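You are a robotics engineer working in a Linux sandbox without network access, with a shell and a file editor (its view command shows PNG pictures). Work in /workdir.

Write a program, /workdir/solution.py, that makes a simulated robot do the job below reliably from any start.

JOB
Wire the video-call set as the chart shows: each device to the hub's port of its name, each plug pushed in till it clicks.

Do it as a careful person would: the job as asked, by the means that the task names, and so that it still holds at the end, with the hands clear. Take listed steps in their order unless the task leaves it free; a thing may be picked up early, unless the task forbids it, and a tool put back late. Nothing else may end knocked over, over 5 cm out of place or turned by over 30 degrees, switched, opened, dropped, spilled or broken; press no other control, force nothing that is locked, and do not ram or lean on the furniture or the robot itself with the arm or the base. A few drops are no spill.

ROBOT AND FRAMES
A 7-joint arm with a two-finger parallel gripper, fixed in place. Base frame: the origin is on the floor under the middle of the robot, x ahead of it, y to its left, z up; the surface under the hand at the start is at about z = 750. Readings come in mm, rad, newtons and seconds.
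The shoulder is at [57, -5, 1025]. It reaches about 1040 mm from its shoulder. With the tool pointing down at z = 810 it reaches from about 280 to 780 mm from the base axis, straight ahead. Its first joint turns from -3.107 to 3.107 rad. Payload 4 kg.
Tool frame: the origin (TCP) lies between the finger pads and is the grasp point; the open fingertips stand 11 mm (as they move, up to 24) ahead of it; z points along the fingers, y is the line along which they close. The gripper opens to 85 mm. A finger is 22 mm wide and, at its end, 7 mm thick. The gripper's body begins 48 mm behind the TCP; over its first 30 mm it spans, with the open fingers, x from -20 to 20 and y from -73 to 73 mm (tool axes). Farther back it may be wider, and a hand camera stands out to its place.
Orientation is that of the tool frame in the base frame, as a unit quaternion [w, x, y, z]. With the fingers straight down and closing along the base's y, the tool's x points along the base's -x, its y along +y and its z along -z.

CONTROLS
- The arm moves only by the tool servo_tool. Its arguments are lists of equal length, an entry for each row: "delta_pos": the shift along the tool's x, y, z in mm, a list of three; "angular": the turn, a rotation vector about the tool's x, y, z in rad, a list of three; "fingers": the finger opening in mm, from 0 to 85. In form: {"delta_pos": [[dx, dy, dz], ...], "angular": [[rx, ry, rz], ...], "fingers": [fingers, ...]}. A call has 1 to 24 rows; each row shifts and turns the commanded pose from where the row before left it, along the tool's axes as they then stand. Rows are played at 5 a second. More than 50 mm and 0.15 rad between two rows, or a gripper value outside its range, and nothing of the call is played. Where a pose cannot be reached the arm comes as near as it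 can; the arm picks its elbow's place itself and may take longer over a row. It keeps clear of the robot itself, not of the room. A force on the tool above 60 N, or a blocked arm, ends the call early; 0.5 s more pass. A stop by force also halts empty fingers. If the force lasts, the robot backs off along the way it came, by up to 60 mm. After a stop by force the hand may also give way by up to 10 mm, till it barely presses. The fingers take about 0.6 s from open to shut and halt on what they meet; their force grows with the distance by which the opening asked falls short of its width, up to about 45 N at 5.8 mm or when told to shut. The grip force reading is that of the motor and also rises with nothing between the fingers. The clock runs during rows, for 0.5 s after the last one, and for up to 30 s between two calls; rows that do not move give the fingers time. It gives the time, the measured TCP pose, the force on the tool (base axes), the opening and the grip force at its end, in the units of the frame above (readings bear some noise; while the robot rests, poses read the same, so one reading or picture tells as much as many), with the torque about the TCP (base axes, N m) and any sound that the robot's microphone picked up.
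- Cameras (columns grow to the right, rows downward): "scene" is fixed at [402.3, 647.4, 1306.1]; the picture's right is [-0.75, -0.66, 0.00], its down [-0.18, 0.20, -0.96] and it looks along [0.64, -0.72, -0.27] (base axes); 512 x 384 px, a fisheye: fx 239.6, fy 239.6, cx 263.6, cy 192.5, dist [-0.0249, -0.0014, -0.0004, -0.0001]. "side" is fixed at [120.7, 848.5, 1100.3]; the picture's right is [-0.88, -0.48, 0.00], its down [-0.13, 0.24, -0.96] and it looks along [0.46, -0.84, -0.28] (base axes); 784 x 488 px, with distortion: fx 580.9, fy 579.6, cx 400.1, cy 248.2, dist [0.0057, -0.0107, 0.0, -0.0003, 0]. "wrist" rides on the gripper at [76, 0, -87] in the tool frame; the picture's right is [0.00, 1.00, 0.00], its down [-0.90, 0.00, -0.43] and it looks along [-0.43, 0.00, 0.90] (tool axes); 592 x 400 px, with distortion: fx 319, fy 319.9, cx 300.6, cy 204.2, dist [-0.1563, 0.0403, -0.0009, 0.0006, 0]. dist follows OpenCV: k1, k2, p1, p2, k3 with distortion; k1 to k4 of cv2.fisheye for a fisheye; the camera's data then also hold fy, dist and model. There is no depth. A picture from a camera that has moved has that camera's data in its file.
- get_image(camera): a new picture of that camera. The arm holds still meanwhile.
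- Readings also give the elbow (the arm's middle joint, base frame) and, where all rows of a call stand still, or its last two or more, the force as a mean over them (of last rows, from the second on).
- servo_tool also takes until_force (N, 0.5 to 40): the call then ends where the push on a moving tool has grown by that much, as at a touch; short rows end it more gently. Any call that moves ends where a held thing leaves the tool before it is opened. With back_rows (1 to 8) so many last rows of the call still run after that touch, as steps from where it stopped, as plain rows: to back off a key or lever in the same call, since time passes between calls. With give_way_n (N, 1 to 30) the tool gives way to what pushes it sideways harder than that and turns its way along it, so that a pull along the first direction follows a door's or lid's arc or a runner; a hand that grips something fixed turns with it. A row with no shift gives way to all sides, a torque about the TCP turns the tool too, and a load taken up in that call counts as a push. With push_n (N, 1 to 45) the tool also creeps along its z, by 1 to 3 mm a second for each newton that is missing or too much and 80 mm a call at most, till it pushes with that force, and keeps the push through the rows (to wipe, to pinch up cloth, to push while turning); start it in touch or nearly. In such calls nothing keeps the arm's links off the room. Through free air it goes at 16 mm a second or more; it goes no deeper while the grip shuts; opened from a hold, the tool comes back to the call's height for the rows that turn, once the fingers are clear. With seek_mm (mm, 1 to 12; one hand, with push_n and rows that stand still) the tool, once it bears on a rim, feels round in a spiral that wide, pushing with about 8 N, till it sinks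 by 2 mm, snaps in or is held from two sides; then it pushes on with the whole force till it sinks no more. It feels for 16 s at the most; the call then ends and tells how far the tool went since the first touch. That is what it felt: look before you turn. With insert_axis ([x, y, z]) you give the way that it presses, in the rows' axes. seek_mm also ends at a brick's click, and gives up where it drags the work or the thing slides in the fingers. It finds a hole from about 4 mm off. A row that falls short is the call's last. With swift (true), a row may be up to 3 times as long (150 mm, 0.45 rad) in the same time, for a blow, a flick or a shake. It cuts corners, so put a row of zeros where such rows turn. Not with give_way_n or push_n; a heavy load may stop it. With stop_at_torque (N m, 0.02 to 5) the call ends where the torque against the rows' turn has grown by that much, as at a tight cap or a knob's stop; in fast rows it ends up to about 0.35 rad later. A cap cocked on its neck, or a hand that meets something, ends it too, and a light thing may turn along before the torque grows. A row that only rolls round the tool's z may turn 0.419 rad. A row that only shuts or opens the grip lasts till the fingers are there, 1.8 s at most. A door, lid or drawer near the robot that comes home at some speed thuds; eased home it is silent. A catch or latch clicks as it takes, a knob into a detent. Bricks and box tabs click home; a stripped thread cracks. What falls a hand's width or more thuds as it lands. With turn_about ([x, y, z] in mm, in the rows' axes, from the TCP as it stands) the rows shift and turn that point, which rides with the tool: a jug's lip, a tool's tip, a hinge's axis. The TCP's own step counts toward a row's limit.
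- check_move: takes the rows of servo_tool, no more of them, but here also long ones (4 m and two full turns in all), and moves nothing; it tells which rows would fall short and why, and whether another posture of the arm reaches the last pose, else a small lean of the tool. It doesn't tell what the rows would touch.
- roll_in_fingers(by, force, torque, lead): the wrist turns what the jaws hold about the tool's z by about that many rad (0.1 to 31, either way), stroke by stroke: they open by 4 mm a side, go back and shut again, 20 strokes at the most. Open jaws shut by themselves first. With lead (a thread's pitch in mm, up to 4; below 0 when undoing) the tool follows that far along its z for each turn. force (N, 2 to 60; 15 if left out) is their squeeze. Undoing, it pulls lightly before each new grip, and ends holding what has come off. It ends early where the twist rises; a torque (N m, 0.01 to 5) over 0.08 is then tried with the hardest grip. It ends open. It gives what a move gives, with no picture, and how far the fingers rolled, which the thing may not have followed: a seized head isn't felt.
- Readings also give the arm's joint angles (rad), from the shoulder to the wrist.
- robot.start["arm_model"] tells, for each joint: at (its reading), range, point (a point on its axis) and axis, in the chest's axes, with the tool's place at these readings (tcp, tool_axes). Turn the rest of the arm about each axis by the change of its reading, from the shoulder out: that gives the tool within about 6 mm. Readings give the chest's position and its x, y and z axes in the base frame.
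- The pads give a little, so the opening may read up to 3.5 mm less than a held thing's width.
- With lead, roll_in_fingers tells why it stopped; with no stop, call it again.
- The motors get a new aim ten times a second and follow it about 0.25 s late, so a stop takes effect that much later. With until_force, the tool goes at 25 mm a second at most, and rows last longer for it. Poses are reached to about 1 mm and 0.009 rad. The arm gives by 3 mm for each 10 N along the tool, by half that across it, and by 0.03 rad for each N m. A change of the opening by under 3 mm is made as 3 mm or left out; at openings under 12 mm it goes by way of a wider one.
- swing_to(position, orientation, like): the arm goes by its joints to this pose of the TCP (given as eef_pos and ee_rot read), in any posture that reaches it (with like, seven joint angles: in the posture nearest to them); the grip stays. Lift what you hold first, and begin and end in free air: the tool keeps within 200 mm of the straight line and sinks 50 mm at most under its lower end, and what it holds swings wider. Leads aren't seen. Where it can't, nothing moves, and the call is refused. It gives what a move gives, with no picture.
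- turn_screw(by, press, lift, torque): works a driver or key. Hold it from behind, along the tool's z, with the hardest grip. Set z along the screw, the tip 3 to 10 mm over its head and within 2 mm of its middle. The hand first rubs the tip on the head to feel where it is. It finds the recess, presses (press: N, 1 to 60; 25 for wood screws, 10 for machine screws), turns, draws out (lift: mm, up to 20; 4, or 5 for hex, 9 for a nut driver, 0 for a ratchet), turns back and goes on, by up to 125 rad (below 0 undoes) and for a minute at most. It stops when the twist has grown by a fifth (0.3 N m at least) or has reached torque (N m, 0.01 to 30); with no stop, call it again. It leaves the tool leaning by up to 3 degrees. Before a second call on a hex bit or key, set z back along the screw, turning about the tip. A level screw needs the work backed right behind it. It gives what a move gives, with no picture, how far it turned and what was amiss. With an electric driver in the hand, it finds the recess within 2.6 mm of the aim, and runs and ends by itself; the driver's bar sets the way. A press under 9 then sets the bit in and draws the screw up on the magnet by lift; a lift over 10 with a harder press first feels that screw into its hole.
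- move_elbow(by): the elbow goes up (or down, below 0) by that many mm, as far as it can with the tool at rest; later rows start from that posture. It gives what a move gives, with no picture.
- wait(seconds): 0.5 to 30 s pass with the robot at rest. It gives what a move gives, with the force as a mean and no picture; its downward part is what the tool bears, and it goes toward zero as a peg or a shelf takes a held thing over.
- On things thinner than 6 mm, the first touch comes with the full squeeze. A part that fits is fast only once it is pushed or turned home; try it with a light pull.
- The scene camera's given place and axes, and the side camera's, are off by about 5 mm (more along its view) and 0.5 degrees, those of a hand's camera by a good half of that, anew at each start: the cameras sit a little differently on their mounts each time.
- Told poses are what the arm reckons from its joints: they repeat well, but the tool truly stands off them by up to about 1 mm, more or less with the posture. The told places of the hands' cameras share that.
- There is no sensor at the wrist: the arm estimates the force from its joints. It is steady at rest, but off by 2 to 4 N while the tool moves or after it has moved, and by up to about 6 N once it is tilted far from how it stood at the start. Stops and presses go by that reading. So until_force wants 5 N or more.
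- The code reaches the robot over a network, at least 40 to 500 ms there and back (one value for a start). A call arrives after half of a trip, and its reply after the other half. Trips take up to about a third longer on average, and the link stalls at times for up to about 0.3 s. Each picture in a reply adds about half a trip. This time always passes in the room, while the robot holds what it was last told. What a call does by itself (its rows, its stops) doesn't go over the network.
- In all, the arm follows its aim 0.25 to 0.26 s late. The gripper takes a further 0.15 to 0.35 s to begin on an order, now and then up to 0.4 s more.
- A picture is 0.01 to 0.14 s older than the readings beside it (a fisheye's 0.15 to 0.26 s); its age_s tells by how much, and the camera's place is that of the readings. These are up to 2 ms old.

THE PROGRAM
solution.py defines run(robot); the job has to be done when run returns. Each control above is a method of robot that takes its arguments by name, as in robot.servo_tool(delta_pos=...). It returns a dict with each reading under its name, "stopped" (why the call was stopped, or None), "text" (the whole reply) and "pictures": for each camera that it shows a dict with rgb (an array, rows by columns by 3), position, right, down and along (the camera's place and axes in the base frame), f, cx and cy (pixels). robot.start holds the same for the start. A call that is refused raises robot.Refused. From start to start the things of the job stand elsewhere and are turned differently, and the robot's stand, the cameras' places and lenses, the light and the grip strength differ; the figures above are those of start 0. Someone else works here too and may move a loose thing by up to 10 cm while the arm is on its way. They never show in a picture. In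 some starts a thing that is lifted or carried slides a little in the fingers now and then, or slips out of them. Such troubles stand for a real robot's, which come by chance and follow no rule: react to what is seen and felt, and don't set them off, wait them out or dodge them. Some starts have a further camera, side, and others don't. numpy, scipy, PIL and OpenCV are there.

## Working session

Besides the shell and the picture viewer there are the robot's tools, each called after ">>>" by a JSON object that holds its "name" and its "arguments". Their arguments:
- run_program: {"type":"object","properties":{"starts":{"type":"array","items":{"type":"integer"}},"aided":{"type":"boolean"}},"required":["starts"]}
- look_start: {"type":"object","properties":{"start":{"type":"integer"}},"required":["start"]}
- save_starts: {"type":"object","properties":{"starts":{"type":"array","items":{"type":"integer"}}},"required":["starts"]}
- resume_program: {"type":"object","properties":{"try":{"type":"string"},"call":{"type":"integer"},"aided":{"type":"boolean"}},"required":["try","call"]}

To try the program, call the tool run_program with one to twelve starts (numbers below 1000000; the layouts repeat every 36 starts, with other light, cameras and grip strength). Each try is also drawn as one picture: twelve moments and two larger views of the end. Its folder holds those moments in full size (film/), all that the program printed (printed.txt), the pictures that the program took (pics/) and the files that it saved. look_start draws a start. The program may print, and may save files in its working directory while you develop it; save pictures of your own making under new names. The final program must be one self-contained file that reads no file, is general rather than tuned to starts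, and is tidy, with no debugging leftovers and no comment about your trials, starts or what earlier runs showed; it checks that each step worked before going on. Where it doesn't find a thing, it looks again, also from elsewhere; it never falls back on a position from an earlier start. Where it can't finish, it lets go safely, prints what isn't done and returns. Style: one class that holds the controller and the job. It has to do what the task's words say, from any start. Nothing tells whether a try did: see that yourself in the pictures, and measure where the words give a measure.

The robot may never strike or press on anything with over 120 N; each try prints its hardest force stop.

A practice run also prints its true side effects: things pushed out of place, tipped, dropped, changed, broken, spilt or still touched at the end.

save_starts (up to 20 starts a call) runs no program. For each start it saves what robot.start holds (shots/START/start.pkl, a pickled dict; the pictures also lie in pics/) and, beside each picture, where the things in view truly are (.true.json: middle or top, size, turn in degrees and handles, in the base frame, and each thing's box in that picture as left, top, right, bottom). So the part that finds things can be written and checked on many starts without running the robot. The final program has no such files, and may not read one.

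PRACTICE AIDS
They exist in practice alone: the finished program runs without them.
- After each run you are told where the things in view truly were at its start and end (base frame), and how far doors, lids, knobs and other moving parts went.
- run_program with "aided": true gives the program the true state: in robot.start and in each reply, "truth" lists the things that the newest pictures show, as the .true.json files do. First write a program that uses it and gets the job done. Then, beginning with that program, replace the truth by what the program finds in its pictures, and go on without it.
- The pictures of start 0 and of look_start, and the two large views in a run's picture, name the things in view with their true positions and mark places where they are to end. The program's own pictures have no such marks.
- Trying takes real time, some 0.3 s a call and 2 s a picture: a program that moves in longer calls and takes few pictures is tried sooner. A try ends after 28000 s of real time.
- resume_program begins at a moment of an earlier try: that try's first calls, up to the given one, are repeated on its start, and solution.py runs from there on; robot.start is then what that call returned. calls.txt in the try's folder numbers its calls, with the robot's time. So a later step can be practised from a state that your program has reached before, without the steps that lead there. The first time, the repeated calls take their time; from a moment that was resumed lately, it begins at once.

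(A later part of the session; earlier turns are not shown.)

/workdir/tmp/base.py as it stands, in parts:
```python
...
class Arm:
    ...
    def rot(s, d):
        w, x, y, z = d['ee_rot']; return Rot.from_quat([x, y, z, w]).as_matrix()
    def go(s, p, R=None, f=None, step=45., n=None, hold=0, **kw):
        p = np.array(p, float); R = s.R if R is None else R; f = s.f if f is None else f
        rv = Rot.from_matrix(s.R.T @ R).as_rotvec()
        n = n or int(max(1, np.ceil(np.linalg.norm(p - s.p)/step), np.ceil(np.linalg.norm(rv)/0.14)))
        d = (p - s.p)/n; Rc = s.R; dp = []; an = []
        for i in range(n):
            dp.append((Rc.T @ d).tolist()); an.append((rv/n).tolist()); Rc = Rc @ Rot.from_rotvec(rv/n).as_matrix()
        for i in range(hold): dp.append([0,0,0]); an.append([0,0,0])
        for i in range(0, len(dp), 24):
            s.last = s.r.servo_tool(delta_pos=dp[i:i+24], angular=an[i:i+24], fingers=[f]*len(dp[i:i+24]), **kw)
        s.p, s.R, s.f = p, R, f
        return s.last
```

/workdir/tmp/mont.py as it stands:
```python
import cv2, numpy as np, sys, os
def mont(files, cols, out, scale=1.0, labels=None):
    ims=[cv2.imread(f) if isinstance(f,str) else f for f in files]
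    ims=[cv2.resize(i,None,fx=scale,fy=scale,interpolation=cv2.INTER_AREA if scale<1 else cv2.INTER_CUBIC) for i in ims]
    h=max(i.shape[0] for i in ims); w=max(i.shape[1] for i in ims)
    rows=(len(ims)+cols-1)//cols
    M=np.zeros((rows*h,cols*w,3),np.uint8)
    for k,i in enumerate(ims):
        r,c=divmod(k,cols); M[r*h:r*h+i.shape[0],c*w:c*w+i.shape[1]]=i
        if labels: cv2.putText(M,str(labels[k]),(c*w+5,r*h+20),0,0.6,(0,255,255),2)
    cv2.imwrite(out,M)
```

View /workdir/tmp/a.png

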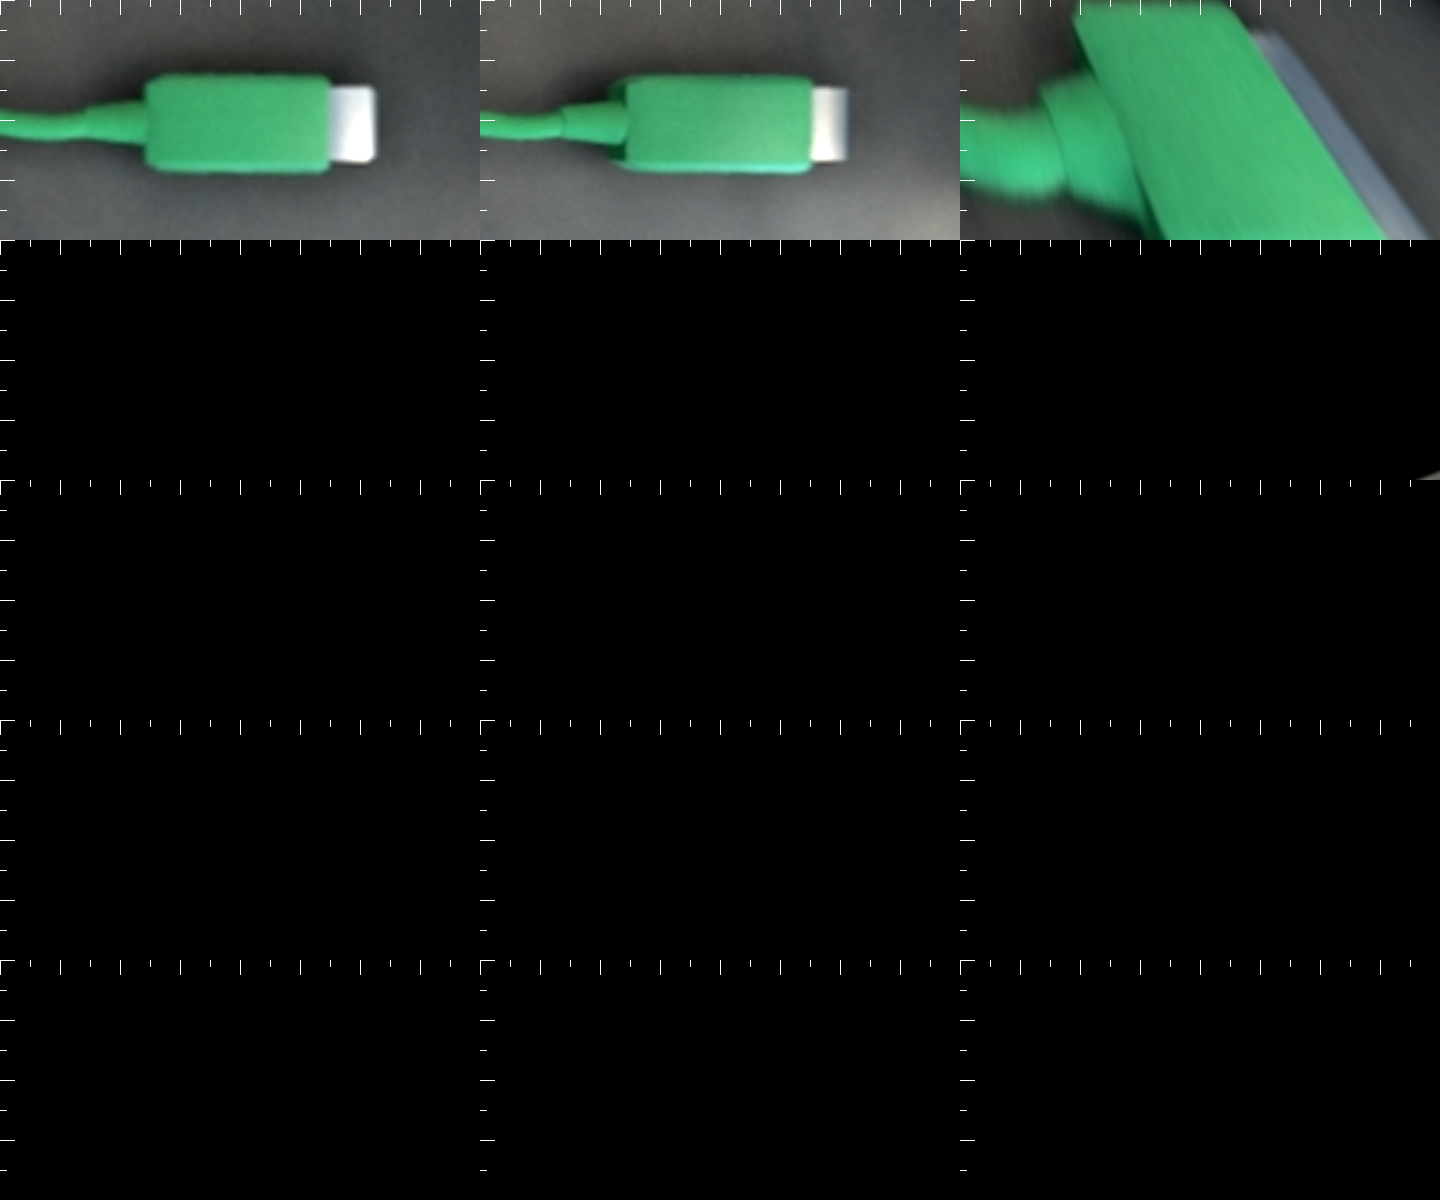

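```bash
cd /workdir; cat >> tmp/base.py <<'E'

def top(yaw=0., tilt=0., roll=0.):
    """camera on the far side"""
    R0 = np.diag([1., -1., -1.])
    return Rot.from_euler('z', yaw).as_matrix() @ Rot.from_euler('x', roll).as_matrix() @ Rot.from_euler('y', -tilt).as_matrix() @ R0

def rodr(a, t):
    K = np.array([[0,-a[2],a[1]],[a[2],0,-a[0]],[-a[1],a[0],0]]); return np.eye(3) + np.sin(t)*K + (1-np.cos(t))*K@K
class Kin:
    def __init__(s, st):
        m = st['arm_model']; C = np.array(st['chest axes']).T; o = np.array(st['chest position'])
        s.q0 = np.array(m['at']); s.lim = np.array(m['range'])
        s.pt = np.array(m['point']) @ C.T + o; s.ax = np.array(m['axis']) @ C.T; s.ax /= np.linalg.norm(s.ax, axis=1)[:, None]
        s.tcp = C @ np.array(m['tcp']) + o; s.R0 = C @ np.array(m['tool_axes']).T
    def fk(s, q):
        R = np.eye(3); t = np.zeros(3); P = []; A = []
        for i in range(7):
            P.append(R @ s.pt[i] + t); A.append(R @ s.ax[i])
            Ri = rodr(s.ax[i], q[i]-s.q0[i]); t = R @ (s.pt[i] - Ri @ s.pt[i]) + t; R = R @ Ri
        return R @ s.tcp + t, R @ s.R0, np.array(P), np.array(A)
    def ik(s, p, R, q, rest=None, n=60):
        q = np.array(q, float)
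        for i in range(n):
            t, Rt, P, A = s.fk(q)
            e = np.r_[(p - t)/300, Rot.from_matrix(R @ Rt.T).as_rotvec()]
            J = np.vstack([np.cross(A, t - P).T/300, A.T])
            Ji = J.T @ np.linalg.inv(J @ J.T + 1e-3*np.eye(6))
            dq = Ji @ e
            if rest is not None and i < n-15: dq += (np.eye(7) - Ji @ J) @ (rest - q)*0.2
            q = np.clip(q + dq*min(1, 0.4/max(1e-9, abs(dq).max())), s.lim[:,0], s.lim[:,1])
        return q, np.linalg.norm(e)*300
E
python3 - <<'E'
import sys,glob; sys.path.insert(0,'tmp')
from base import *
for f in sorted(glob.glob('runs/005_start0/pics/*wrist.json'))[:6]: print(json.load(open(f))['position'],json.load(open(f))['right'])
st=pickle.load(open('shots/0/start.pkl','rb')); k=Kin(st)
np.set_printoptions(precision=2,suppress=True)
print(k.fk(np.zeros(7)))
for p in [(635,0,800),(635,445,800),(635,-245,800),(450,0,775),(700,580,800),(550,580,775)]:
  for tilt in (25,40):
    q,e=k.ik(np.array(p,float),top(0,np.radians(tilt)),[0,.5,0,1.8,0,.5,0],np.array([0,.5,0,1.8,0,.5,0]))
    print(p,tilt,q,round(e,1))
# rail positions from start pictures: panel's red/green dots
for s in range(36):
    print(s,[ (c,pickle.load(open(f'shots/{s}/start.pkl','rb'))['joint angles']) for c in ['q']], end=' ')
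    p=pickle.load(open(f'shots/{s}/start.pkl','rb')); w=p['pictures']['wrist']; print(w['f'],w['cx'],w['cy'],w['dist'][:2],p['chest position'])
E
```

```text
[375.6, 84.0, 1160.1] [0.0009, 1.0, 0.0018]
[562.9, -229.5, 936.1] [0.3112, 0.9504, 0.0052]
[524.9, -216.7, 886.2] [0.3114, 0.9503, 0.0049]
[517.0, -262.2, 884.1] [-0.26, 0.9652, 0.0286]
[678.2, -42.3, 944.3] [0.4684, 0.8772, -0.1057]
[661.3, -36.2, 917.8] [0.4428, 0.8797, -0.1736]
(array([  59.96,    1.03, 2069.31]), array([[-1., -0.,  0.],
       [ 0., -1., -0.],
       [ 0., -0.,  1.]]), array([[  60.  ,   -0.22,  896.3 ],
       [  59.94,   -5.58, 1024.7 ],
       [  59.96,  -12.04, 1235.13],
       [  59.99,   -5.7 , 1445.46],
       [  60.01,    0.7 , 1653.94],
       [  59.96,    0.82, 1759.81],
       [  59.95,    1.02, 1927.31]]), array([[ 0.,  0.,  1.],
       [ 0.,  1.,  0.],
       [ 0., -0., -1.],
       [ 0.,  1.,  0.],
       [ 0.,  0., -1.],
       [ 0.,  1.,  0.],
       [-0.,  0., -1.]]))
(635, 0, 800) 25 [-0.    0.71 -0.    1.86  0.    0.14  0.  ] 0.0
(635, 0, 800) 40 [-0.    0.73 -0.    2.1   0.   -0.39 -0.  ] 0.0
(635, 445, 800) 25 [ 0.92  1.03  0.31  1.1   0.06  0.72 -0.84] 0.0
(635, 445, 800) 40 [ 1.21  1.09  0.69  1.35 -0.09  0.39 -0.91] 0.0
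(635, -245, 800) 25 [-0.7   0.83 -0.32  1.62  0.06  0.33  0.48] 0.0
(635, -245, 800) 40 [-0.9   0.88 -0.5   1.84  0.42 -0.1   0.25] 0.0
(450, 0, 775) 25 [-0.01  0.61 -0.    2.47  0.   -0.38  0.  ] 0.0
(450, 0, 775) 40 [-0.03  0.82 -0.04  2.53 -0.02 -1.09  0.03] 108.5
(700, 580, 800) 25 [ 0.79  1.63  0.42  0.03 -0.09  1.68 -0.9 ] 283.4
(700, 580, 800) 40 [ 0.96  1.44  0.37  0.27  0.23  1.04 -1.07] 0.0
(550, 580, 775) 25 [ 1.11  1.21  0.31  0.77  0.1   0.95 -1.09] 0.0
(550, 580, 775) 40 [ 1.34  1.23  0.61  1.    0.11  0.69 -1.27] 0.0
0 [('q', [-0.562, 0.422, -1.157, 1.494, 0.387, 1.477, 2.543])] 319.0 300.6 204.2 [-0.16  0.04] [0.0, -0.2, 1024.7]
1 [('q', [-0.002, 0.243, 0.656, 1.508, -0.148, 1.44, -2.48])] 319.0 300.6 204.2 [-0.16  0.04] [-0.1, -0.0, 1025.0]
2 [('q', [-0.089, 0.485, 0.677, 1.312, -0.298, 1.443, -2.396])] 319.0 300.6 204.2 [-0.16  0.04] [-0.0, 0.1, 1024.9]
3 [('q', [0.007, 0.243, 0.496, 1.581, -0.117, 1.347, -2.639])] 319.0 300.6 204.2 [-0.16  0.04] [0.1, -0.0, 1024.8]
4 [('q', [-0.522, 0.435, -1.211, 1.429, 0.405, 1.553, 2.477])] 319.0 300.6 204.2 [-0.16  0.04] [0.1, 0.1, 1024.9]
5 [('q', [-0.302, 0.239, -0.934, 1.47, 0.192, 1.527, 2.515])] 319.0 300.6 204.2 [-0.16  0.04] [-0.1, -0.0, 1024.7]
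6 [('q', [-0.031, 0.22, 0.422, 1.473, -0.089, 1.468, -2.688])] 319.0 300.6 204.2 [-0.16  0.04] [0.0, -0.1, 1024.7]
7 [('q', [-0.07, 0.489, 0.632, 1.372, -0.288, 1.372, -2.438])] 319.0 300.6 204.2 [-0.16  0.04] [0.0, -0.0, 1024.8]
8 [('q', [0.677, 0.218, -0.122, 1.536, 0.026, 1.389, 2.34])] 319.0 300.6 204.2 [-0.16  0.04] [-0.1, 0.1, 1024.9]
9 [('q', [-0.543, 0.487, -1.07, 1.405, 0.421, 1.496, 2.632])] 319.0 300.6 204.2 [-0.16  0.04] [0.1, -0.1, 1025.0]
10 [('q', [2.213, -0.785, 1.546, 1.593, 0.787, 1.571, 2.464])] 319.0 300.6 204.2 [-0.16  0.04] [0.2, 0.2, 1024.8]
11 [('q', [0.89, 0.257, 0.016, 1.63, -0.003, 1.255, 2.269])] 319.0 300.6 204.2 [-0.16  0.04] [0.0, -0.1, 1024.8]
12 [('q', [0.012, 0.213, 0.307, 1.491, -0.065, 1.449, -2.847])] 319.0 300.6 204.2 [-0.16  0.04] [-0.1, 0.1, 1024.9]
13 [('q', [-0.201, 0.468, -0.873, 1.433, 0.358, 1.405, 2.463])] 319.0 300.6 204.2 [-0.16  0.04] [0.1, -0.1, 1024.8]
14 [('q', [-0.281, 0.466, 0.532, 1.271, -0.232, 1.461, -2.351])] 319.0 300.6 204.2 [-0.16  0.04] [0.1, -0.0, 1024.7]
15 [('q', [-0.466, 0.274, -1.012, 1.663, 0.237, 1.337, 2.557])] 319.0 300.6 204.2 [-0.16  0.04] [-0.1, -0.1, 1024.9]
16 [('q', [-0.522, 0.593, -1.15, 1.431, 0.539, 1.459, 2.522])] 319.0 300.6 204.2 [-0.16  0.04] [-0.1, -0.2, 1024.8]
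17 [('q', [1.239, 0.222, -0.009, 1.593, 0.002, 1.326, 1.894])] 319.0 300.6 204.2 [-0.16  0.04] [-0.1, 0.0, 1024.7]
18 [('q', [0.412, 0.291, -0.332, 1.606, 0.098, 1.262, 2.379])] 319.0 300.6 204.2 [-0.16  0.04] [-0.1, 0.0, 1024.9]
19 [('q', [1.082, 0.346, -0.044, 1.415, 0.016, 1.381, 2.016])] 319.0 300.6 204.2 [-0.16  0.04] [-0.1, 0.0, 1024.8]
20 [('q', [0.0, 0.305, -0.637, 1.567, 0.185, 1.332, 2.482])] 319.0 300.6 204.2 [-0.16  0.04] [-0.0, -0.1, 1024.9]
21 [('q', [0.012, 0.333, -0.681, 1.611, 0.216, 1.274, 2.412])] 319.0 300.6 204.2 [-0.16  0.04] [-0.2, 0.1, 1024.9]
22 [('q', [2.119, -0.749, 1.405, 1.628, 0.738, 1.639, 2.429])] 319.0 300.6 204.2 [-0.16  0.04] [0.2, -0.0, 1024.8]
23 [('q', [1.129, 0.319, -0.044, 1.545, 0.014, 1.278, 1.965])] 319.0 300.6 204.2 [-0.16  0.04] [0.0, -0.0, 1024.8]
24 [('q', [2.114, -0.855, 1.344, 1.634, 0.834, 1.7, 2.4])] 319.0 300.6 204.2 [-0.16  0.04] [-0.0, 0.1, 1024.9]
25 [('q', [0.03, 0.211, 0.319, 1.482, -0.066, 1.461, -2.855])] 319.0 300.6 204.2 [-0.16  0.04] [0.1, 0.0, 1024.8]
26 [('q', [-0.689, 0.663, -1.201, 1.37, 0.613, 1.511, 2.674])] 319.0 300.6 204.2 [-0.16  0.04] [-0.1, 0.1, 1024.8]
27 [('q', [-0.108, 0.508, -0.719, 1.157, 0.325, 1.588, 2.601])] 319.0 300.6 204.2 [-0.16  0.04] [0.0, -0.0, 1024.7]
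28 [('q', [0.517, 0.407, -0.244, 1.415, 0.098, 1.332, 2.379])] 319.0 300.6 204.2 [-0.16  0.04] [0.0, 0.0, 1024.9]
29 [('q', [2.244, -0.742, 1.52, 1.478, 0.747, 1.67, 2.491])] 319.0 300.6 204.2 [-0.16  0.04] [-0.0, 0.1, 1024.6]
30 [('q', [2.206, -0.785, 1.389, 1.599, 0.775, 1.677, 2.356])] 319.0 300.6 204.2 [-0.16  0.04] [0.1, 0.1, 1024.6]
31 [('q', [0.888, 0.251, 0.04, 1.388, -0.01, 1.503, 2.292])] 319.0 300.6 204.2 [-0.16  0.04] [-0.1, 0.0, 1024.8]
32 [('q', [0.028, 0.291, -0.613, 1.525, 0.171, 1.377, 2.487])] 319.0 300.6 204.2 [-0.16  0.04] [-0.2, 0.1, 1024.7]
33 [('q', [1.15, 0.319, -0.056, 1.52, 0.019, 1.304, 1.932])] 319.0 300.6 204.2 [-0.16  0.04] [0.2, 0.0, 1024.7]
34 [('q', [-0.817, 0.433, -1.443, 1.55, 0.429, 1.534, 2.513])] 319.0 300.6 204.2 [-0.16  0.04] [-0.1, -0.0, 1024.7]
35 [('q', [0.991, 0.059, -0.002, 1.534, 0.0, 1.545, 2.15])] 319.0 300.6 204.2 [-0.16  0.04] [-0.0, 0.0, 1024.9]
```

```bash
cd /workdir; cat >> tmp/base.py <<'E'

def quat(R):
    x, y, z, w = Rot.from_matrix(R).as_quat(); return [w, x, y, z]
def swing(a, p, R, like):
    a.last = a.r.swing_to(position=list(map(float,p)), orientation=quat(R), like=list(like)); a.p = np.array(p, float); a.R = R; return a.last
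def show(a, tag=''):
    r = a.last; e = np.array(r['eef_pos']) - a.p; er = Rot.from_matrix(a.rot(r) @ a.R.T).as_rotvec()
    extra = [l for l in r['text'].split('\n') if l.split(':')[0] not in ('clock','eef_pos','ee_rot','contact_force','moment','finger_gap','grip_force','joint angles','elbow','chest position','chest axes') and not l.startswith('joints allow')]
    print(tag, 't', r['clock'], 'p', r['eef_pos'], 'err', e.round(1), er.round(3), 'F', r['contact_force'], 'gap', r['finger_gap'], r['grip_force'], 'q', r['joint angles'], r['stopped'], extra)
E
cat > solution.py <<'E'
import sys; sys.path.insert(0,'/workdir/tmp')
exec(open('/workdir/tmp/base.py').read())
def run(robot):
    a=Arm(robot); rad=np.radians
    swing(a,[520,100,1000],top(0,rad(25)),[0,.3,0,1.8,0,.5,0]); show(a,'swing'); print(a.last.keys())
    robot.get_image(camera='wrist')
    for (x,y,yaw) in [(597,-240,-18),(588,42,22),(589,180,-23),(502,270,-7),(550,417,-2)]:
        d=np.array([np.cos(np.radians(yaw)),np.sin(np.radians(yaw)),0]); n=np.array([-d[1],d[0],0])
        c=np.array([x,y,0.])
        a.go(c-d*25+[0,0,860],top(rad(yaw),rad(25)))
        a.go(c-d*25+[0,0,800],hold=2); show(a)
        robot.get_image(camera='wrist')
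        a.go(c-d*25+[0,0,860])
        sg=1 if y<100 else -1
        a.go(c-n*sg*90+[0,0,810],top(rad(yaw+80*sg),rad(55)),hold=2); show(a)
        robot.get_image(camera='wrist')
        a.go(a.p+[0,0,50])
    a.go([560,100,860],top(0,rad(55)),hold=2); show(a); robot.get_image(camera='wrist')
    a.go([560,100,820],top(0,rad(70)),hold=2); show(a); robot.get_image(camera='wrist'); robot.get_image(camera='side')
E
```

```text
(no output)
```

>>> {"name": "run_program", "arguments": {"starts": [0]}}

```text
start 0: the program ran to its end; ended at 80 s after 42 calls; force stops 0; side effects: none; picture: runs/006_start0/film.png
truly, at the start (base frame, mm): red lead middle [506.0, -22.0, 753.0]; red plug middle [588.0, 42.0, 756.0], turned -68.0 degrees; red plug middle [609.0, -10.0, 756.0], turned -68.0 degrees; blue lead middle [508.0, 245.0, 753.0]; blue plug middle [611.0, 232.0, 756.0], turned -113.0 degrees; blue plug middle [589.0, 180.0, 756.0], turned -113.0 degrees; yellow lead middle [454.0, 449.0, 752.0]; yellow plug middle [552.0, 473.0, 755.0], turned -92.0 degrees; yellow plug middle [550.0, 417.0, 755.0], turned -92.0 degrees; green lead middle [495.0, -236.0, 752.0]; green plug middle [597.0, -240.0, 755.0], turned -108.0 degrees; green plug middle [578.0, -293.0, 755.0], turned -109.0 degrees; blue lead middle [485.0, -189.0, 755.0]; blue plug middle [541.0, -108.0, 756.0], turned -54.0 degrees; blue plug middle [582.0, -142.0, 757.0], turned -50.0 degrees; white lead middle [409.0, 308.0, 751.0]
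truly, at the end (base frame, mm): red lead middle [506.0, -22.0, 753.0]; red plug middle [588.0, 42.0, 756.0], turned -68.0 degrees; red plug middle [609.0, -10.0, 756.0], turned -68.0 degrees; blue lead middle [508.0, 245.0, 753.0]; blue plug middle [611.0, 232.0, 756.0], turned -113.0 degrees; blue plug middle [589.0, 180.0, 756.0], turned -113.0 degrees; yellow lead middle [454.0, 449.0, 752.0]; yellow plug middle [552.0, 473.0, 755.0], turned -92.0 degrees; yellow plug middle [550.0, 417.0, 755.0], turned -92.0 degrees; green lead middle [495.0, -236.0, 752.0]; green plug middle [578.0, -293.0, 755.0], turned -109.0 degrees; blue lead middle [485.0, -189.0, 755.0]; blue plug middle [541.0, -108.0, 756.0], turned -54.0 degrees; blue plug middle [582.0, -142.0, 757.0], turned -50.0 degrees; white lead middle [409.0, 308.0, 751.0]; white plug middle [509.0, 327.0, 756.0], turned -95.0 degrees
6, 1.894, -0.106, 0.122, 0.26] None ['mean force: [0.59, -0.61, -0.11]']
 t 20.8 p [569.4, -326.4, 810.8] err [ 0.2 -0.8  0.8] [-0.004  0.001  0.004] F [0.1, -1.1, 0.0] gap 85.0 0.1 q [-1.237, 1.468, -1.044, 0.796, 0.148, 1.445, 1.838] None ['mean force: [-0.22, -1.63, -0.22]']
 t 27.1 p [564.4, 32.3, 799.7] err [-0.4 -0.3 -0.3] [ 0.001  0.001 -0.   ] F [0.1, -1.4, -0.5] gap 85.0 0.0 q [-0.257, 0.66, -0.293, 2.056, -0.077, 0.051, 0.52] None ['mean force: [0.12, -1.58, -0.79]']
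 t 32.2 p [621.0, -41.6, 818.1] err [-0.7 -0.2  8.1] [ 0.013 -0.025  0.007] F [-7.4, -0.6, 13.4] gap 84.6 0.0 q [-0.723, 1.466, -1.042, 0.778, 0.176, 1.6, 1.967] None ['mean force: [-6.94, -1.01, 12.95]']
 t 40.0 p [565.9, 189.6, 799.4] err [-0.1 -0.2 -0.6] [-0.002 -0.002 -0.001] F [0.7, -0.3, -0.8] gap 85.0 0.0 q [1.058, 0.848, 0.787, 1.845, -0.555, 0.396, -0.461] None ['mean force: [0.82, -0.24, -1.31]']
 t 45.1 p [608.9, 251.4, 821.7] err [-15.3 -11.4  11.7] [0.09  0.034 0.274] F [-14.4, -1.4, 5.1] gap 83.9 0.0 q [0.82, 1.534, 1.257, 0.195, -0.494, 2.016, -1.965] None ['out of reach, approached as far as the arm can: row 10 (row 10: joint 6 at its end (1 is at the shoulder); short by 10.0 mm and 0.14 rad)']
 t 53.1 p [466.8, 219.1, 815.8] err [-10.4 -53.9  15.8] [0.102 0.048 0.267] F [0.2, -0.5, 0.4] gap 85.0 0.2 q [0.597, 0.531, 0.093, 2.192, 0.25, 0.024, -0.651] None ['mean force: [0.31, -0.53, 0.19]']
 t 58.5 p [479.3, 311.1, 833.9] err [-33.7 -48.2  23.9] [0.1   0.045 0.275] F [0.9, 2.0, -0.4] gap 85.0 0.1 q [1.319, 1.216, 0.824, 1.075, -0.019, 1.473, -1.995] None ['mean force: [0.5, 2.26, -0.7]']
 t 65.1 p [474.8, 370.9, 829.5] err [-50.2 -47.   29.5] [0.101 0.047 0.271] F [-0.1, 0.2, 0.7] gap 85.0 0.1 q [0.908, 0.632, 0.159, 1.871, 0.129, 0.255, -0.703] None ['mean force: [-0.08, 0.17, 0.45]']
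 t 70.2 p [478.4, 457.9, 850.6] err [-74.7 -49.   40.6] [0.121 0.069 0.349] F [-0.4, 1.6, -0.5] gap 85.0 0.0 q [1.176, 1.461, 0.782, 0.161, -0.047, 1.993, -1.969] None ['out of reach, approached as far as the arm can: row 11 (row 11: the arm is stretched; short by 6.0 mm and 0.087 rad)']
 t 77.0 p [627.0, 74.8, 846.6] err [ 67.  -25.2 -13.4] [0.12  0.069 0.353] F [0.0, -1.1, -0.2] gap 85.0 0.1 q [0.497, 0.894, 0.86, 2.22, 0.876, -1.178, -0.885] None ['mean force: [0.4, -1.54, -0.31]']
 t 79.3 p [623.0, 79.3, 807.1] err [ 63.  -20.7 -12.9] [0.121 0.075 0.35 ] F [0.8, -1.2, -1.2] gap 85.0 0.1 q [0.347, 1.157, 0.604, 2.309, 0.469, -1.613, -0.553] None ['mean force: [0.82, -1.07, -1.33]']
```

```bash
cd /workdir; python3 -c "
import sys,glob; sys.path.insert(0,'tmp')
from mont import *
fs=sorted(glob.glob('runs/006_start0/pics/*wrist.png'))
mont([fs[i] for i in (1,2,3,4,5,6,9,12,13)],3,'tmp/b.png',1.0)
"
```

```text
(no output)
```

View /workdir/tmp/b.png

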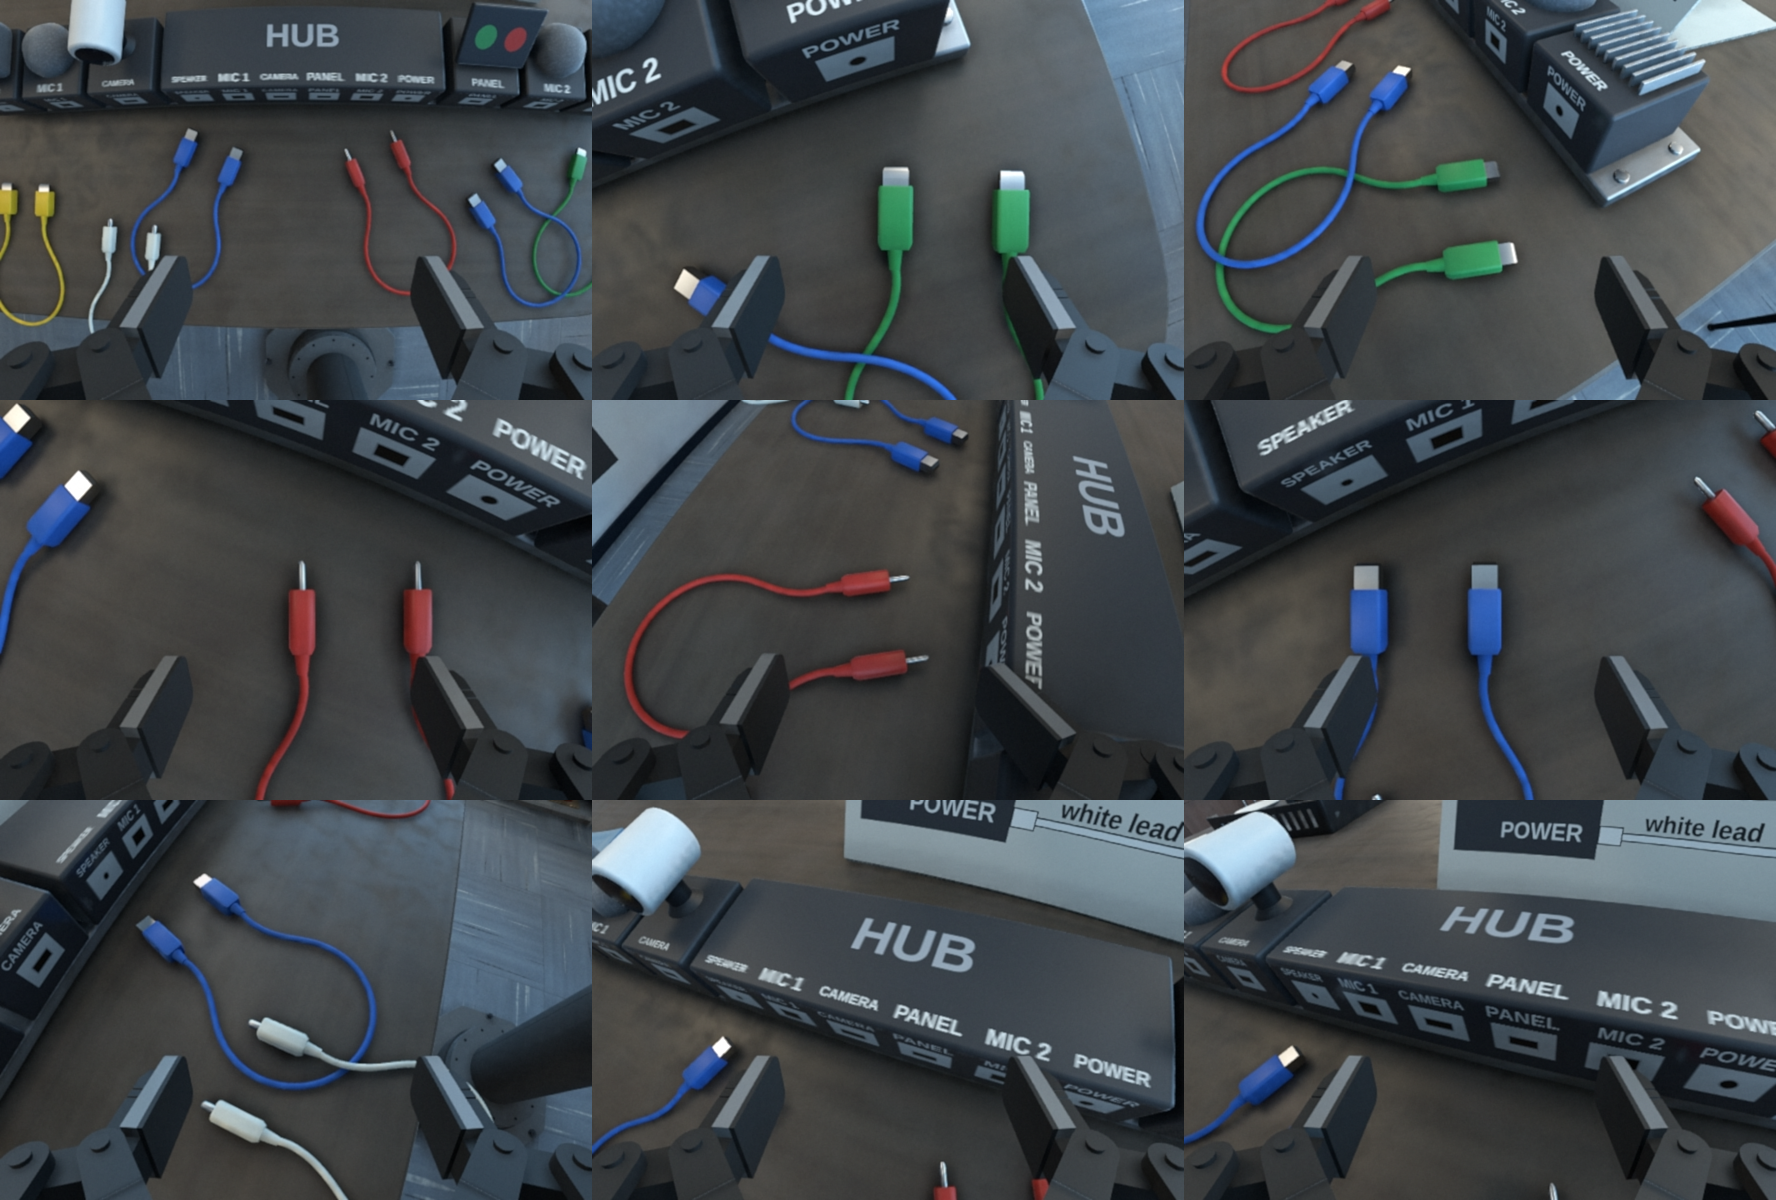

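```bash
cd /workdir; python3 - <<'E'
s=open('tmp/base.py').read()
s=s.replace("""        s.p, s.R, s.f = p, R, f
        return s.last""","""            if s.last['stopped']: break
        s.p, s.R, s.f = p, R, f
        if s.last['stopped']: s.p = np.array(s.last['eef_pos'], float); s.R = s.rot(s.last)
        return s.last""")
open('tmp/base.py','w').write(s)
E
cat > solution.py <<'E'
import sys; sys.path.insert(0,'/workdir/tmp')
exec(open('/workdir/tmp/base.py').read())
def run(robot):
    a=Arm(robot); rad=np.radians
    swing(a,[520,100,1000],top(0,rad(25)),[0,.3,0,1.8,0,.5,0])
    for (x,y,yaw) in [(509,327,-5),(550,417,-2)]:
        d=np.array([np.cos(np.radians(yaw)),np.sin(np.radians(yaw)),0]); n=np.array([-d[1],d[0],0])
        c=np.array([x,y,0.])
        a.go(c-d*25+[0,0,860],top(rad(yaw),rad(25)))
        a.go(c-d*25+[0,0,800],hold=2)
        robot.get_image(camera='wrist')
        a.go(c-d*25+[0,0,860])
    def grab(x,y,yaw,tilt,fw):
        d=np.array([np.cos(np.radians(yaw)),np.sin(np.radians(yaw)),0]); c=np.array([x,y,750.])
        R=top(rad(yaw),rad(tilt)); corner=R@[-11,0,24]
        p=c-d*6+[0,0,1.5]-corner
        a.go(p+[0,0,70],R,f=fw,hold=2)
        a.go(p,step=15,hold=2); show(a,'down'); robot.get_image(camera='wrist')
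        a.go(p,f=0,hold=3); show(a,'shut'); robot.get_image(camera='wrist')
        a.go(p+[0,0,50],step=15,hold=1); show(a,'up'); robot.get_image(camera='wrist')
        return R.T@(c+d*26.5+[0,0,6.5]-p)
    tip=grab(589,180,-23,35,32); print(tip)
    R=top(0,rad(35)); port=np.array([660,166,787.])
    a.go(port-R@tip+[-25,0,0],R,step=15,hold=2); show(a,'pre'); robot.get_image(camera='wrist')
    a.go(port-R@tip+[-6,0,0],R,step=15,hold=2); show(a,'pre'); robot.get_image(camera='wrist')
    for i in range(12):
        a.go(a.p+[2,0,0],hold=2); show(a,'in')
    robot.get_image(camera='wrist')
    a.go(a.p,f=26,hold=2); show(a,'open')
    a.go(a.p+[-30,0,60],step=15); a.go(a.p+[-30,0,60]); robot.get_image(camera='wrist'); robot.get_image(camera='side')
E
```

```text
(no output)
```

>>> {"name": "run_program", "arguments": {"starts": [0]}}

```text
start 0: the program ran to its end; ended at 60 s after 38 calls; force stops 0; side effects: none; picture: runs/007_start0/film.png
truly, at the start (base frame, mm): red lead middle [506.0, -22.0, 753.0]; red plug middle [588.0, 42.0, 756.0], turned -68.0 degrees; red plug middle [609.0, -10.0, 756.0], turned -68.0 degrees; blue lead middle [508.0, 245.0, 753.0]; blue plug middle [611.0, 232.0, 756.0], turned -113.0 degrees; blue plug middle [589.0, 180.0, 756.0], turned -113.0 degrees; yellow lead middle [454.0, 449.0, 752.0]; yellow plug middle [552.0, 473.0, 755.0], turned -92.0 degrees; yellow plug middle [550.0, 417.0, 755.0], turned -92.0 degrees; green lead middle [495.0, -236.0, 752.0]; green plug middle [597.0, -240.0, 755.0], turned -108.0 degrees; green plug middle [578.0, -293.0, 755.0], turned -109.0 degrees; blue lead middle [485.0, -189.0, 755.0]; blue plug middle [541.0, -108.0, 756.0], turned -54.0 degrees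; blue plug middle [582.0, -142.0, 757.0], turned -50.0 degrees; white lead middle [409.0, 308.0, 751.0]
truly, at the end (base frame, mm): red lead middle [506.0, -22.0, 753.0]; red plug middle [588.0, 42.0, 756.0], turned -68.0 degrees; red plug middle [609.0, -10.0, 756.0], turned -68.0 degrees; blue lead middle [532.0, 219.0, 762.0]; blue plug middle [610.0, 233.0, 756.0], turned -113.0 degrees; blue plug middle [642.0, 166.0, 787.0], turned -90.0 degrees; yellow lead middle [454.0, 449.0, 752.0]; yellow plug middle [552.0, 473.0, 755.0], turned -92.0 degrees; yellow plug middle [550.0, 417.0, 755.0], turned -92.0 degrees; green lead middle [495.0, -236.0, 752.0]; green plug middle [597.0, -240.0, 755.0], turned -108.0 degrees; green plug middle [578.0, -293.0, 755.0], turned -109.0 degrees; blue lead middle [485.0, -189.0, 755.0]; blue plug middle [541.0, -108.0, 756.0], turned -54.0 degrees; blue plug middle [582.0, -142.0, 757.0], turned -50.0 degrees; white lead middle [409.0, 306.0, 751.0]
.87, 0.33]']
in t 38.8 p [621.5, 165.9, 807.7] err [ 0.8 -0.1 -0.3] [-0.003 -0.     0.001] F [0.7, -0.7, -0.8] gap 14.8 45.1 q [0.777, 0.771, 0.543, 1.97, 0.84, -0.136, -1.337] None ['mean force: [0.71, -0.53, -0.85]']
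in t 40.3 p [623.2, 165.4, 808.2] err [ 0.5 -0.6  0.2] [-0.003 -0.     0.001] F [0.1, -1.2, -0.3] gap 14.8 45.2 q [0.77, 0.77, 0.538, 1.965, 0.841, -0.133, -1.337] None ['mean force: [-0.12, -0.61, -0.78]']
in t 41.7 p [625.1, 166.5, 807.8] err [ 0.4  0.5 -0.2] [-0.001 -0.     0.002] F [0.9, -0.1, -0.4] gap 14.8 45.2 q [0.761, 0.771, 0.525, 1.958, 0.846, -0.126, -1.337] None ['mean force: [0.35, -0.52, -0.33]']
in t 43.2 p [627.0, 165.8, 808.2] err [ 0.3 -0.2  0.2] [-0.001 -0.     0.002] F [0.0, -0.9, 0.0] gap 14.8 45.3 q [0.754, 0.77, 0.52, 1.953, 0.848, -0.12, -1.337] None ['mean force: [0.1, -0.94, -0.19]']
in t 44.7 p [628.5, 165.6, 809.2] err [-0.2 -0.4  1.2] [-0.001 -0.     0.002] F [-1.4, -2.5, 3.0] gap 14.8 44.7 q [0.74, 0.766, 0.504, 1.946, 0.857, -0.112, -1.337] None ['mean force: [-1.75, -0.6, 1.03]']
in t 46.1 p [628.9, 165.8, 809.1] err [-1.8 -0.2  1.1] [-0.003 -0.     0.001] F [-4.7, -2.6, 3.6] gap 14.8 44.6 q [0.744, 0.768, 0.508, 1.944, 0.853, -0.108, -1.337] None ['mean force: [-4.51, -2.63, 3.73]']
in t 47.6 p [629.5, 165.9, 809.5] err [-3.2 -0.1  1.5] [-0.004 -0.     0.001] F [-6.6, -2.2, 4.7] gap 14.8 44.8 q [0.737, 0.766, 0.499, 1.941, 0.857, -0.103, -1.337] None ['mean force: [-6.65, -2.16, 4.86]']
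in t 49.1 p [630.4, 166.1, 809.4] err [-4.3  0.1  1.4] [-0.004  0.003  0.001] F [-8.6, -2.0, 5.6] gap 14.8 45.0 q [0.728, 0.766, 0.487, 1.936, 0.862, -0.094, -1.337] None ['mean force: [-8.67, -2.08, 5.8]']
in t 50.5 p [632.2, 165.7, 809.0] err [-4.5 -0.3  1. ] [-0.003  0.003  0.001] F [-9.9, -2.5, 6.0] gap 14.8 45.0 q [0.719, 0.766, 0.478, 1.93, 0.864, -0.091, -1.335] None ['mean force: [-9.75, -2.49, 6.0]']
in t 51.9 p [632.2, 165.7, 809.1] err [-6.5 -0.3  1.1] [-0.003  0.006  0.001] F [-13.7, -2.3, 7.7] gap 14.8 44.8 q [0.714, 0.764, 0.471, 1.927, 0.867, -0.086, -1.335] None ['mean force: [-13.65, -2.32, 7.81]']
in t 53.4 p [632.3, 165.8, 809.1] err [-8.4 -0.2  1.1] [-0.004  0.008  0.001] F [-16.5, -2.5, 8.5] gap 14.8 45.2 q [0.707, 0.763, 0.461, 1.925, 0.869, -0.077, -1.335] None ['mean force: [-16.48, -2.46, 8.63]']
open t 56.1 p [632.3, 165.7, 809.1] err [-8.4 -0.3  1.1] [-0.003  0.008  0.001] F [-0.4, -1.2, 1.0] gap 25.7 0.0 q [0.71, 0.763, 0.466, 1.929, 0.864, -0.084, -1.332] None ['mean force: [-0.45, -1.18, 1.04]']
```

```bash
cd /workdir; cut -c1-150 runs/007_start0/printed.txt | head -9; grep -i -c click runs/007_start0/printed.txt; python3 -c "
import sys,glob; sys.path.insert(0,'tmp')
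from mont import *
fs=sorted(glob.glob('runs/007_start0/pics/*wrist.png'))
sd=cv2.imread(sorted(glob.glob('runs/007_start0/pics/*side.png'))[-1])[150:420,150:550]
mont(fs[3:]+[cv2.resize(sd,(592,400)),cv2.resize(cv2.imread('runs/007_start0/film/09_'+glob.glob('runs/007_start0/film/09_*')[0].split('09_')[1]),(592,400))],3,'tmp/b.png',1.0)
"
```

```text
down t 26.0 p [579.6, 184.1, 777.2] err [ 0.5 -0.1 -0.3] [-0.    -0.003 -0.002] F [0.3, 0.5, -0.8] gap 32.4 0.0 q [1.026, 0.888, 0.616, 1.915, 0.501, 
shut t 28.7 p [579.6, 184.2, 777.4] err [ 0.5 -0.  -0.1] [-0.    -0.003 -0.002] F [0.4, 0.5, -0.8] gap 14.8 45.0 q [1.026, 0.888, 0.616, 1.915, 0.501,
up t 31.1 p [579.5, 183.8, 828.4] err [ 0.4 -0.4  0.9] [ 0.001 -0.003  0.001] F [1.0, 0.2, -0.4] gap 14.8 44.8 q [0.988, 0.749, 0.553, 1.902, 0.585, 0
[ 1.84903236e+01 -4.30015462e-14  3.85454740e+01]
pre t 33.4 p [598.6, 166.5, 807.3] err [ 0.9  0.5 -0.7] [-0.003 -0.     0.001] F [1.1, -0.8, 0.2] gap 14.8 44.7 q [0.862, 0.77, 0.627, 2.044, 0.801, -
pre t 35.5 p [617.1, 166.1, 808.2] err [0.4 0.1 0.2] [-0.003 -0.     0.001] F [0.1, -0.7, -0.4] gap 14.8 44.4 q [0.791, 0.77, 0.557, 1.984, 0.834, -0.
in t 37.4 p [618.7, 166.1, 808.4] err [-0.   0.1  0.4] [-0.003 -0.     0.001] F [-0.7, 0.2, 0.3] gap 14.8 44.9 q [0.784, 0.768, 0.55, 1.979, 0.838, -0
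in t 38.8 p [621.5, 165.9, 807.7] err [ 0.8 -0.1 -0.3] [-0.003 -0.     0.001] F [0.7, -0.7, -0.8] gap 14.8 45.1 q [0.777, 0.771, 0.543, 1.97, 0.84, -0
in t 40.3 p [623.2, 165.4, 808.2] err [ 0.5 -0.6  0.2] [-0.003 -0.     0.001] F [0.1, -1.2, -0.3] gap 14.8 45.2 q [0.77, 0.77, 0.538, 1.965, 0.841, -0
0
```

View /workdir/tmp/b.png

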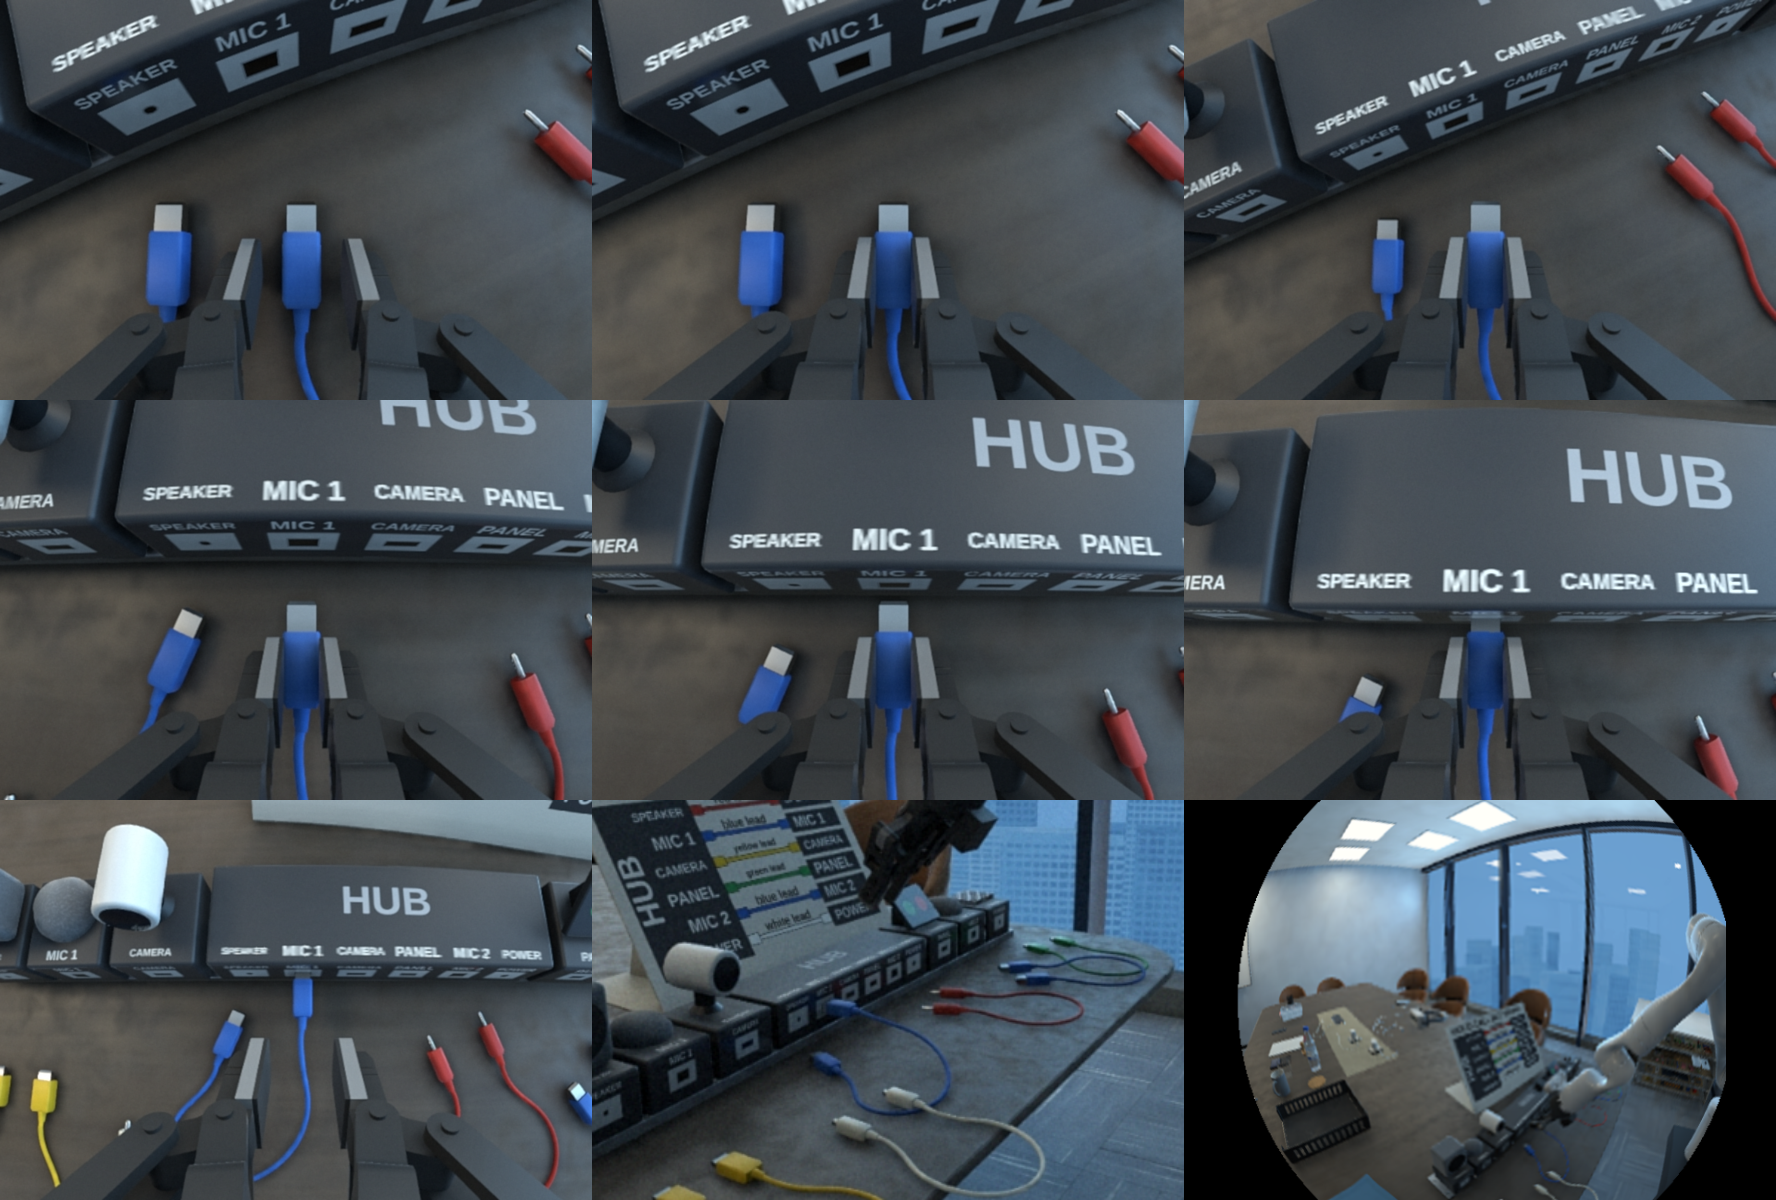

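```bash
cd /workdir; sed -n 15,23p runs/007_start0/calls.txt; cat > solution.py <<'E'
import sys; sys.path.insert(0,'/workdir/tmp')
exec(open('/workdir/tmp/base.py').read())
def sync(a): a.p=np.array(a.last['eef_pos'],float); a.R=a.rot(a.last)
def run(robot):
    a=Arm(robot); rad=np.radians; a.f=0
    R=top(0,rad(35)); p0=np.array([617.,166,809])
    for off in ([0,0,0],[0,2,0],[0,0,-2.5],[0,-3,3]):
        a.go(p0+off,R,hold=2); show(a,f'pre {off}')
        a.last=robot.servo_tool(delta_pos=[[0,0,0]]*2,angular=[[0,0,0]]*2,fingers=[0]*2,push_n=35,seek_mm=4,insert_axis=list(R.T@[1,0,0])); show(a,'seek'); print([k for k in a.last.keys()][12:])
        robot.get_image(camera='wrist')
        sync(a)
        a.go(a.p,hold=2); show(a,'still')
        for i in range(4):
            a.go(a.p+[-7,0,0],hold=2); show(a,'pull')
        sync(a)
        robot.get_image(camera='wrist')
E
sed -i "s/, 'q', r\['joint angles'\]//" tmp/base.py
```

```text
15 31.1 s servo_tool
16 31.4 s get_image
17 33.4 s servo_tool
18 33.7 s get_image
19 35.5 s servo_tool
20 35.8 s get_image
21 37.4 s servo_tool
22 38.8 s servo_tool
23 40.3 s servo_tool
```

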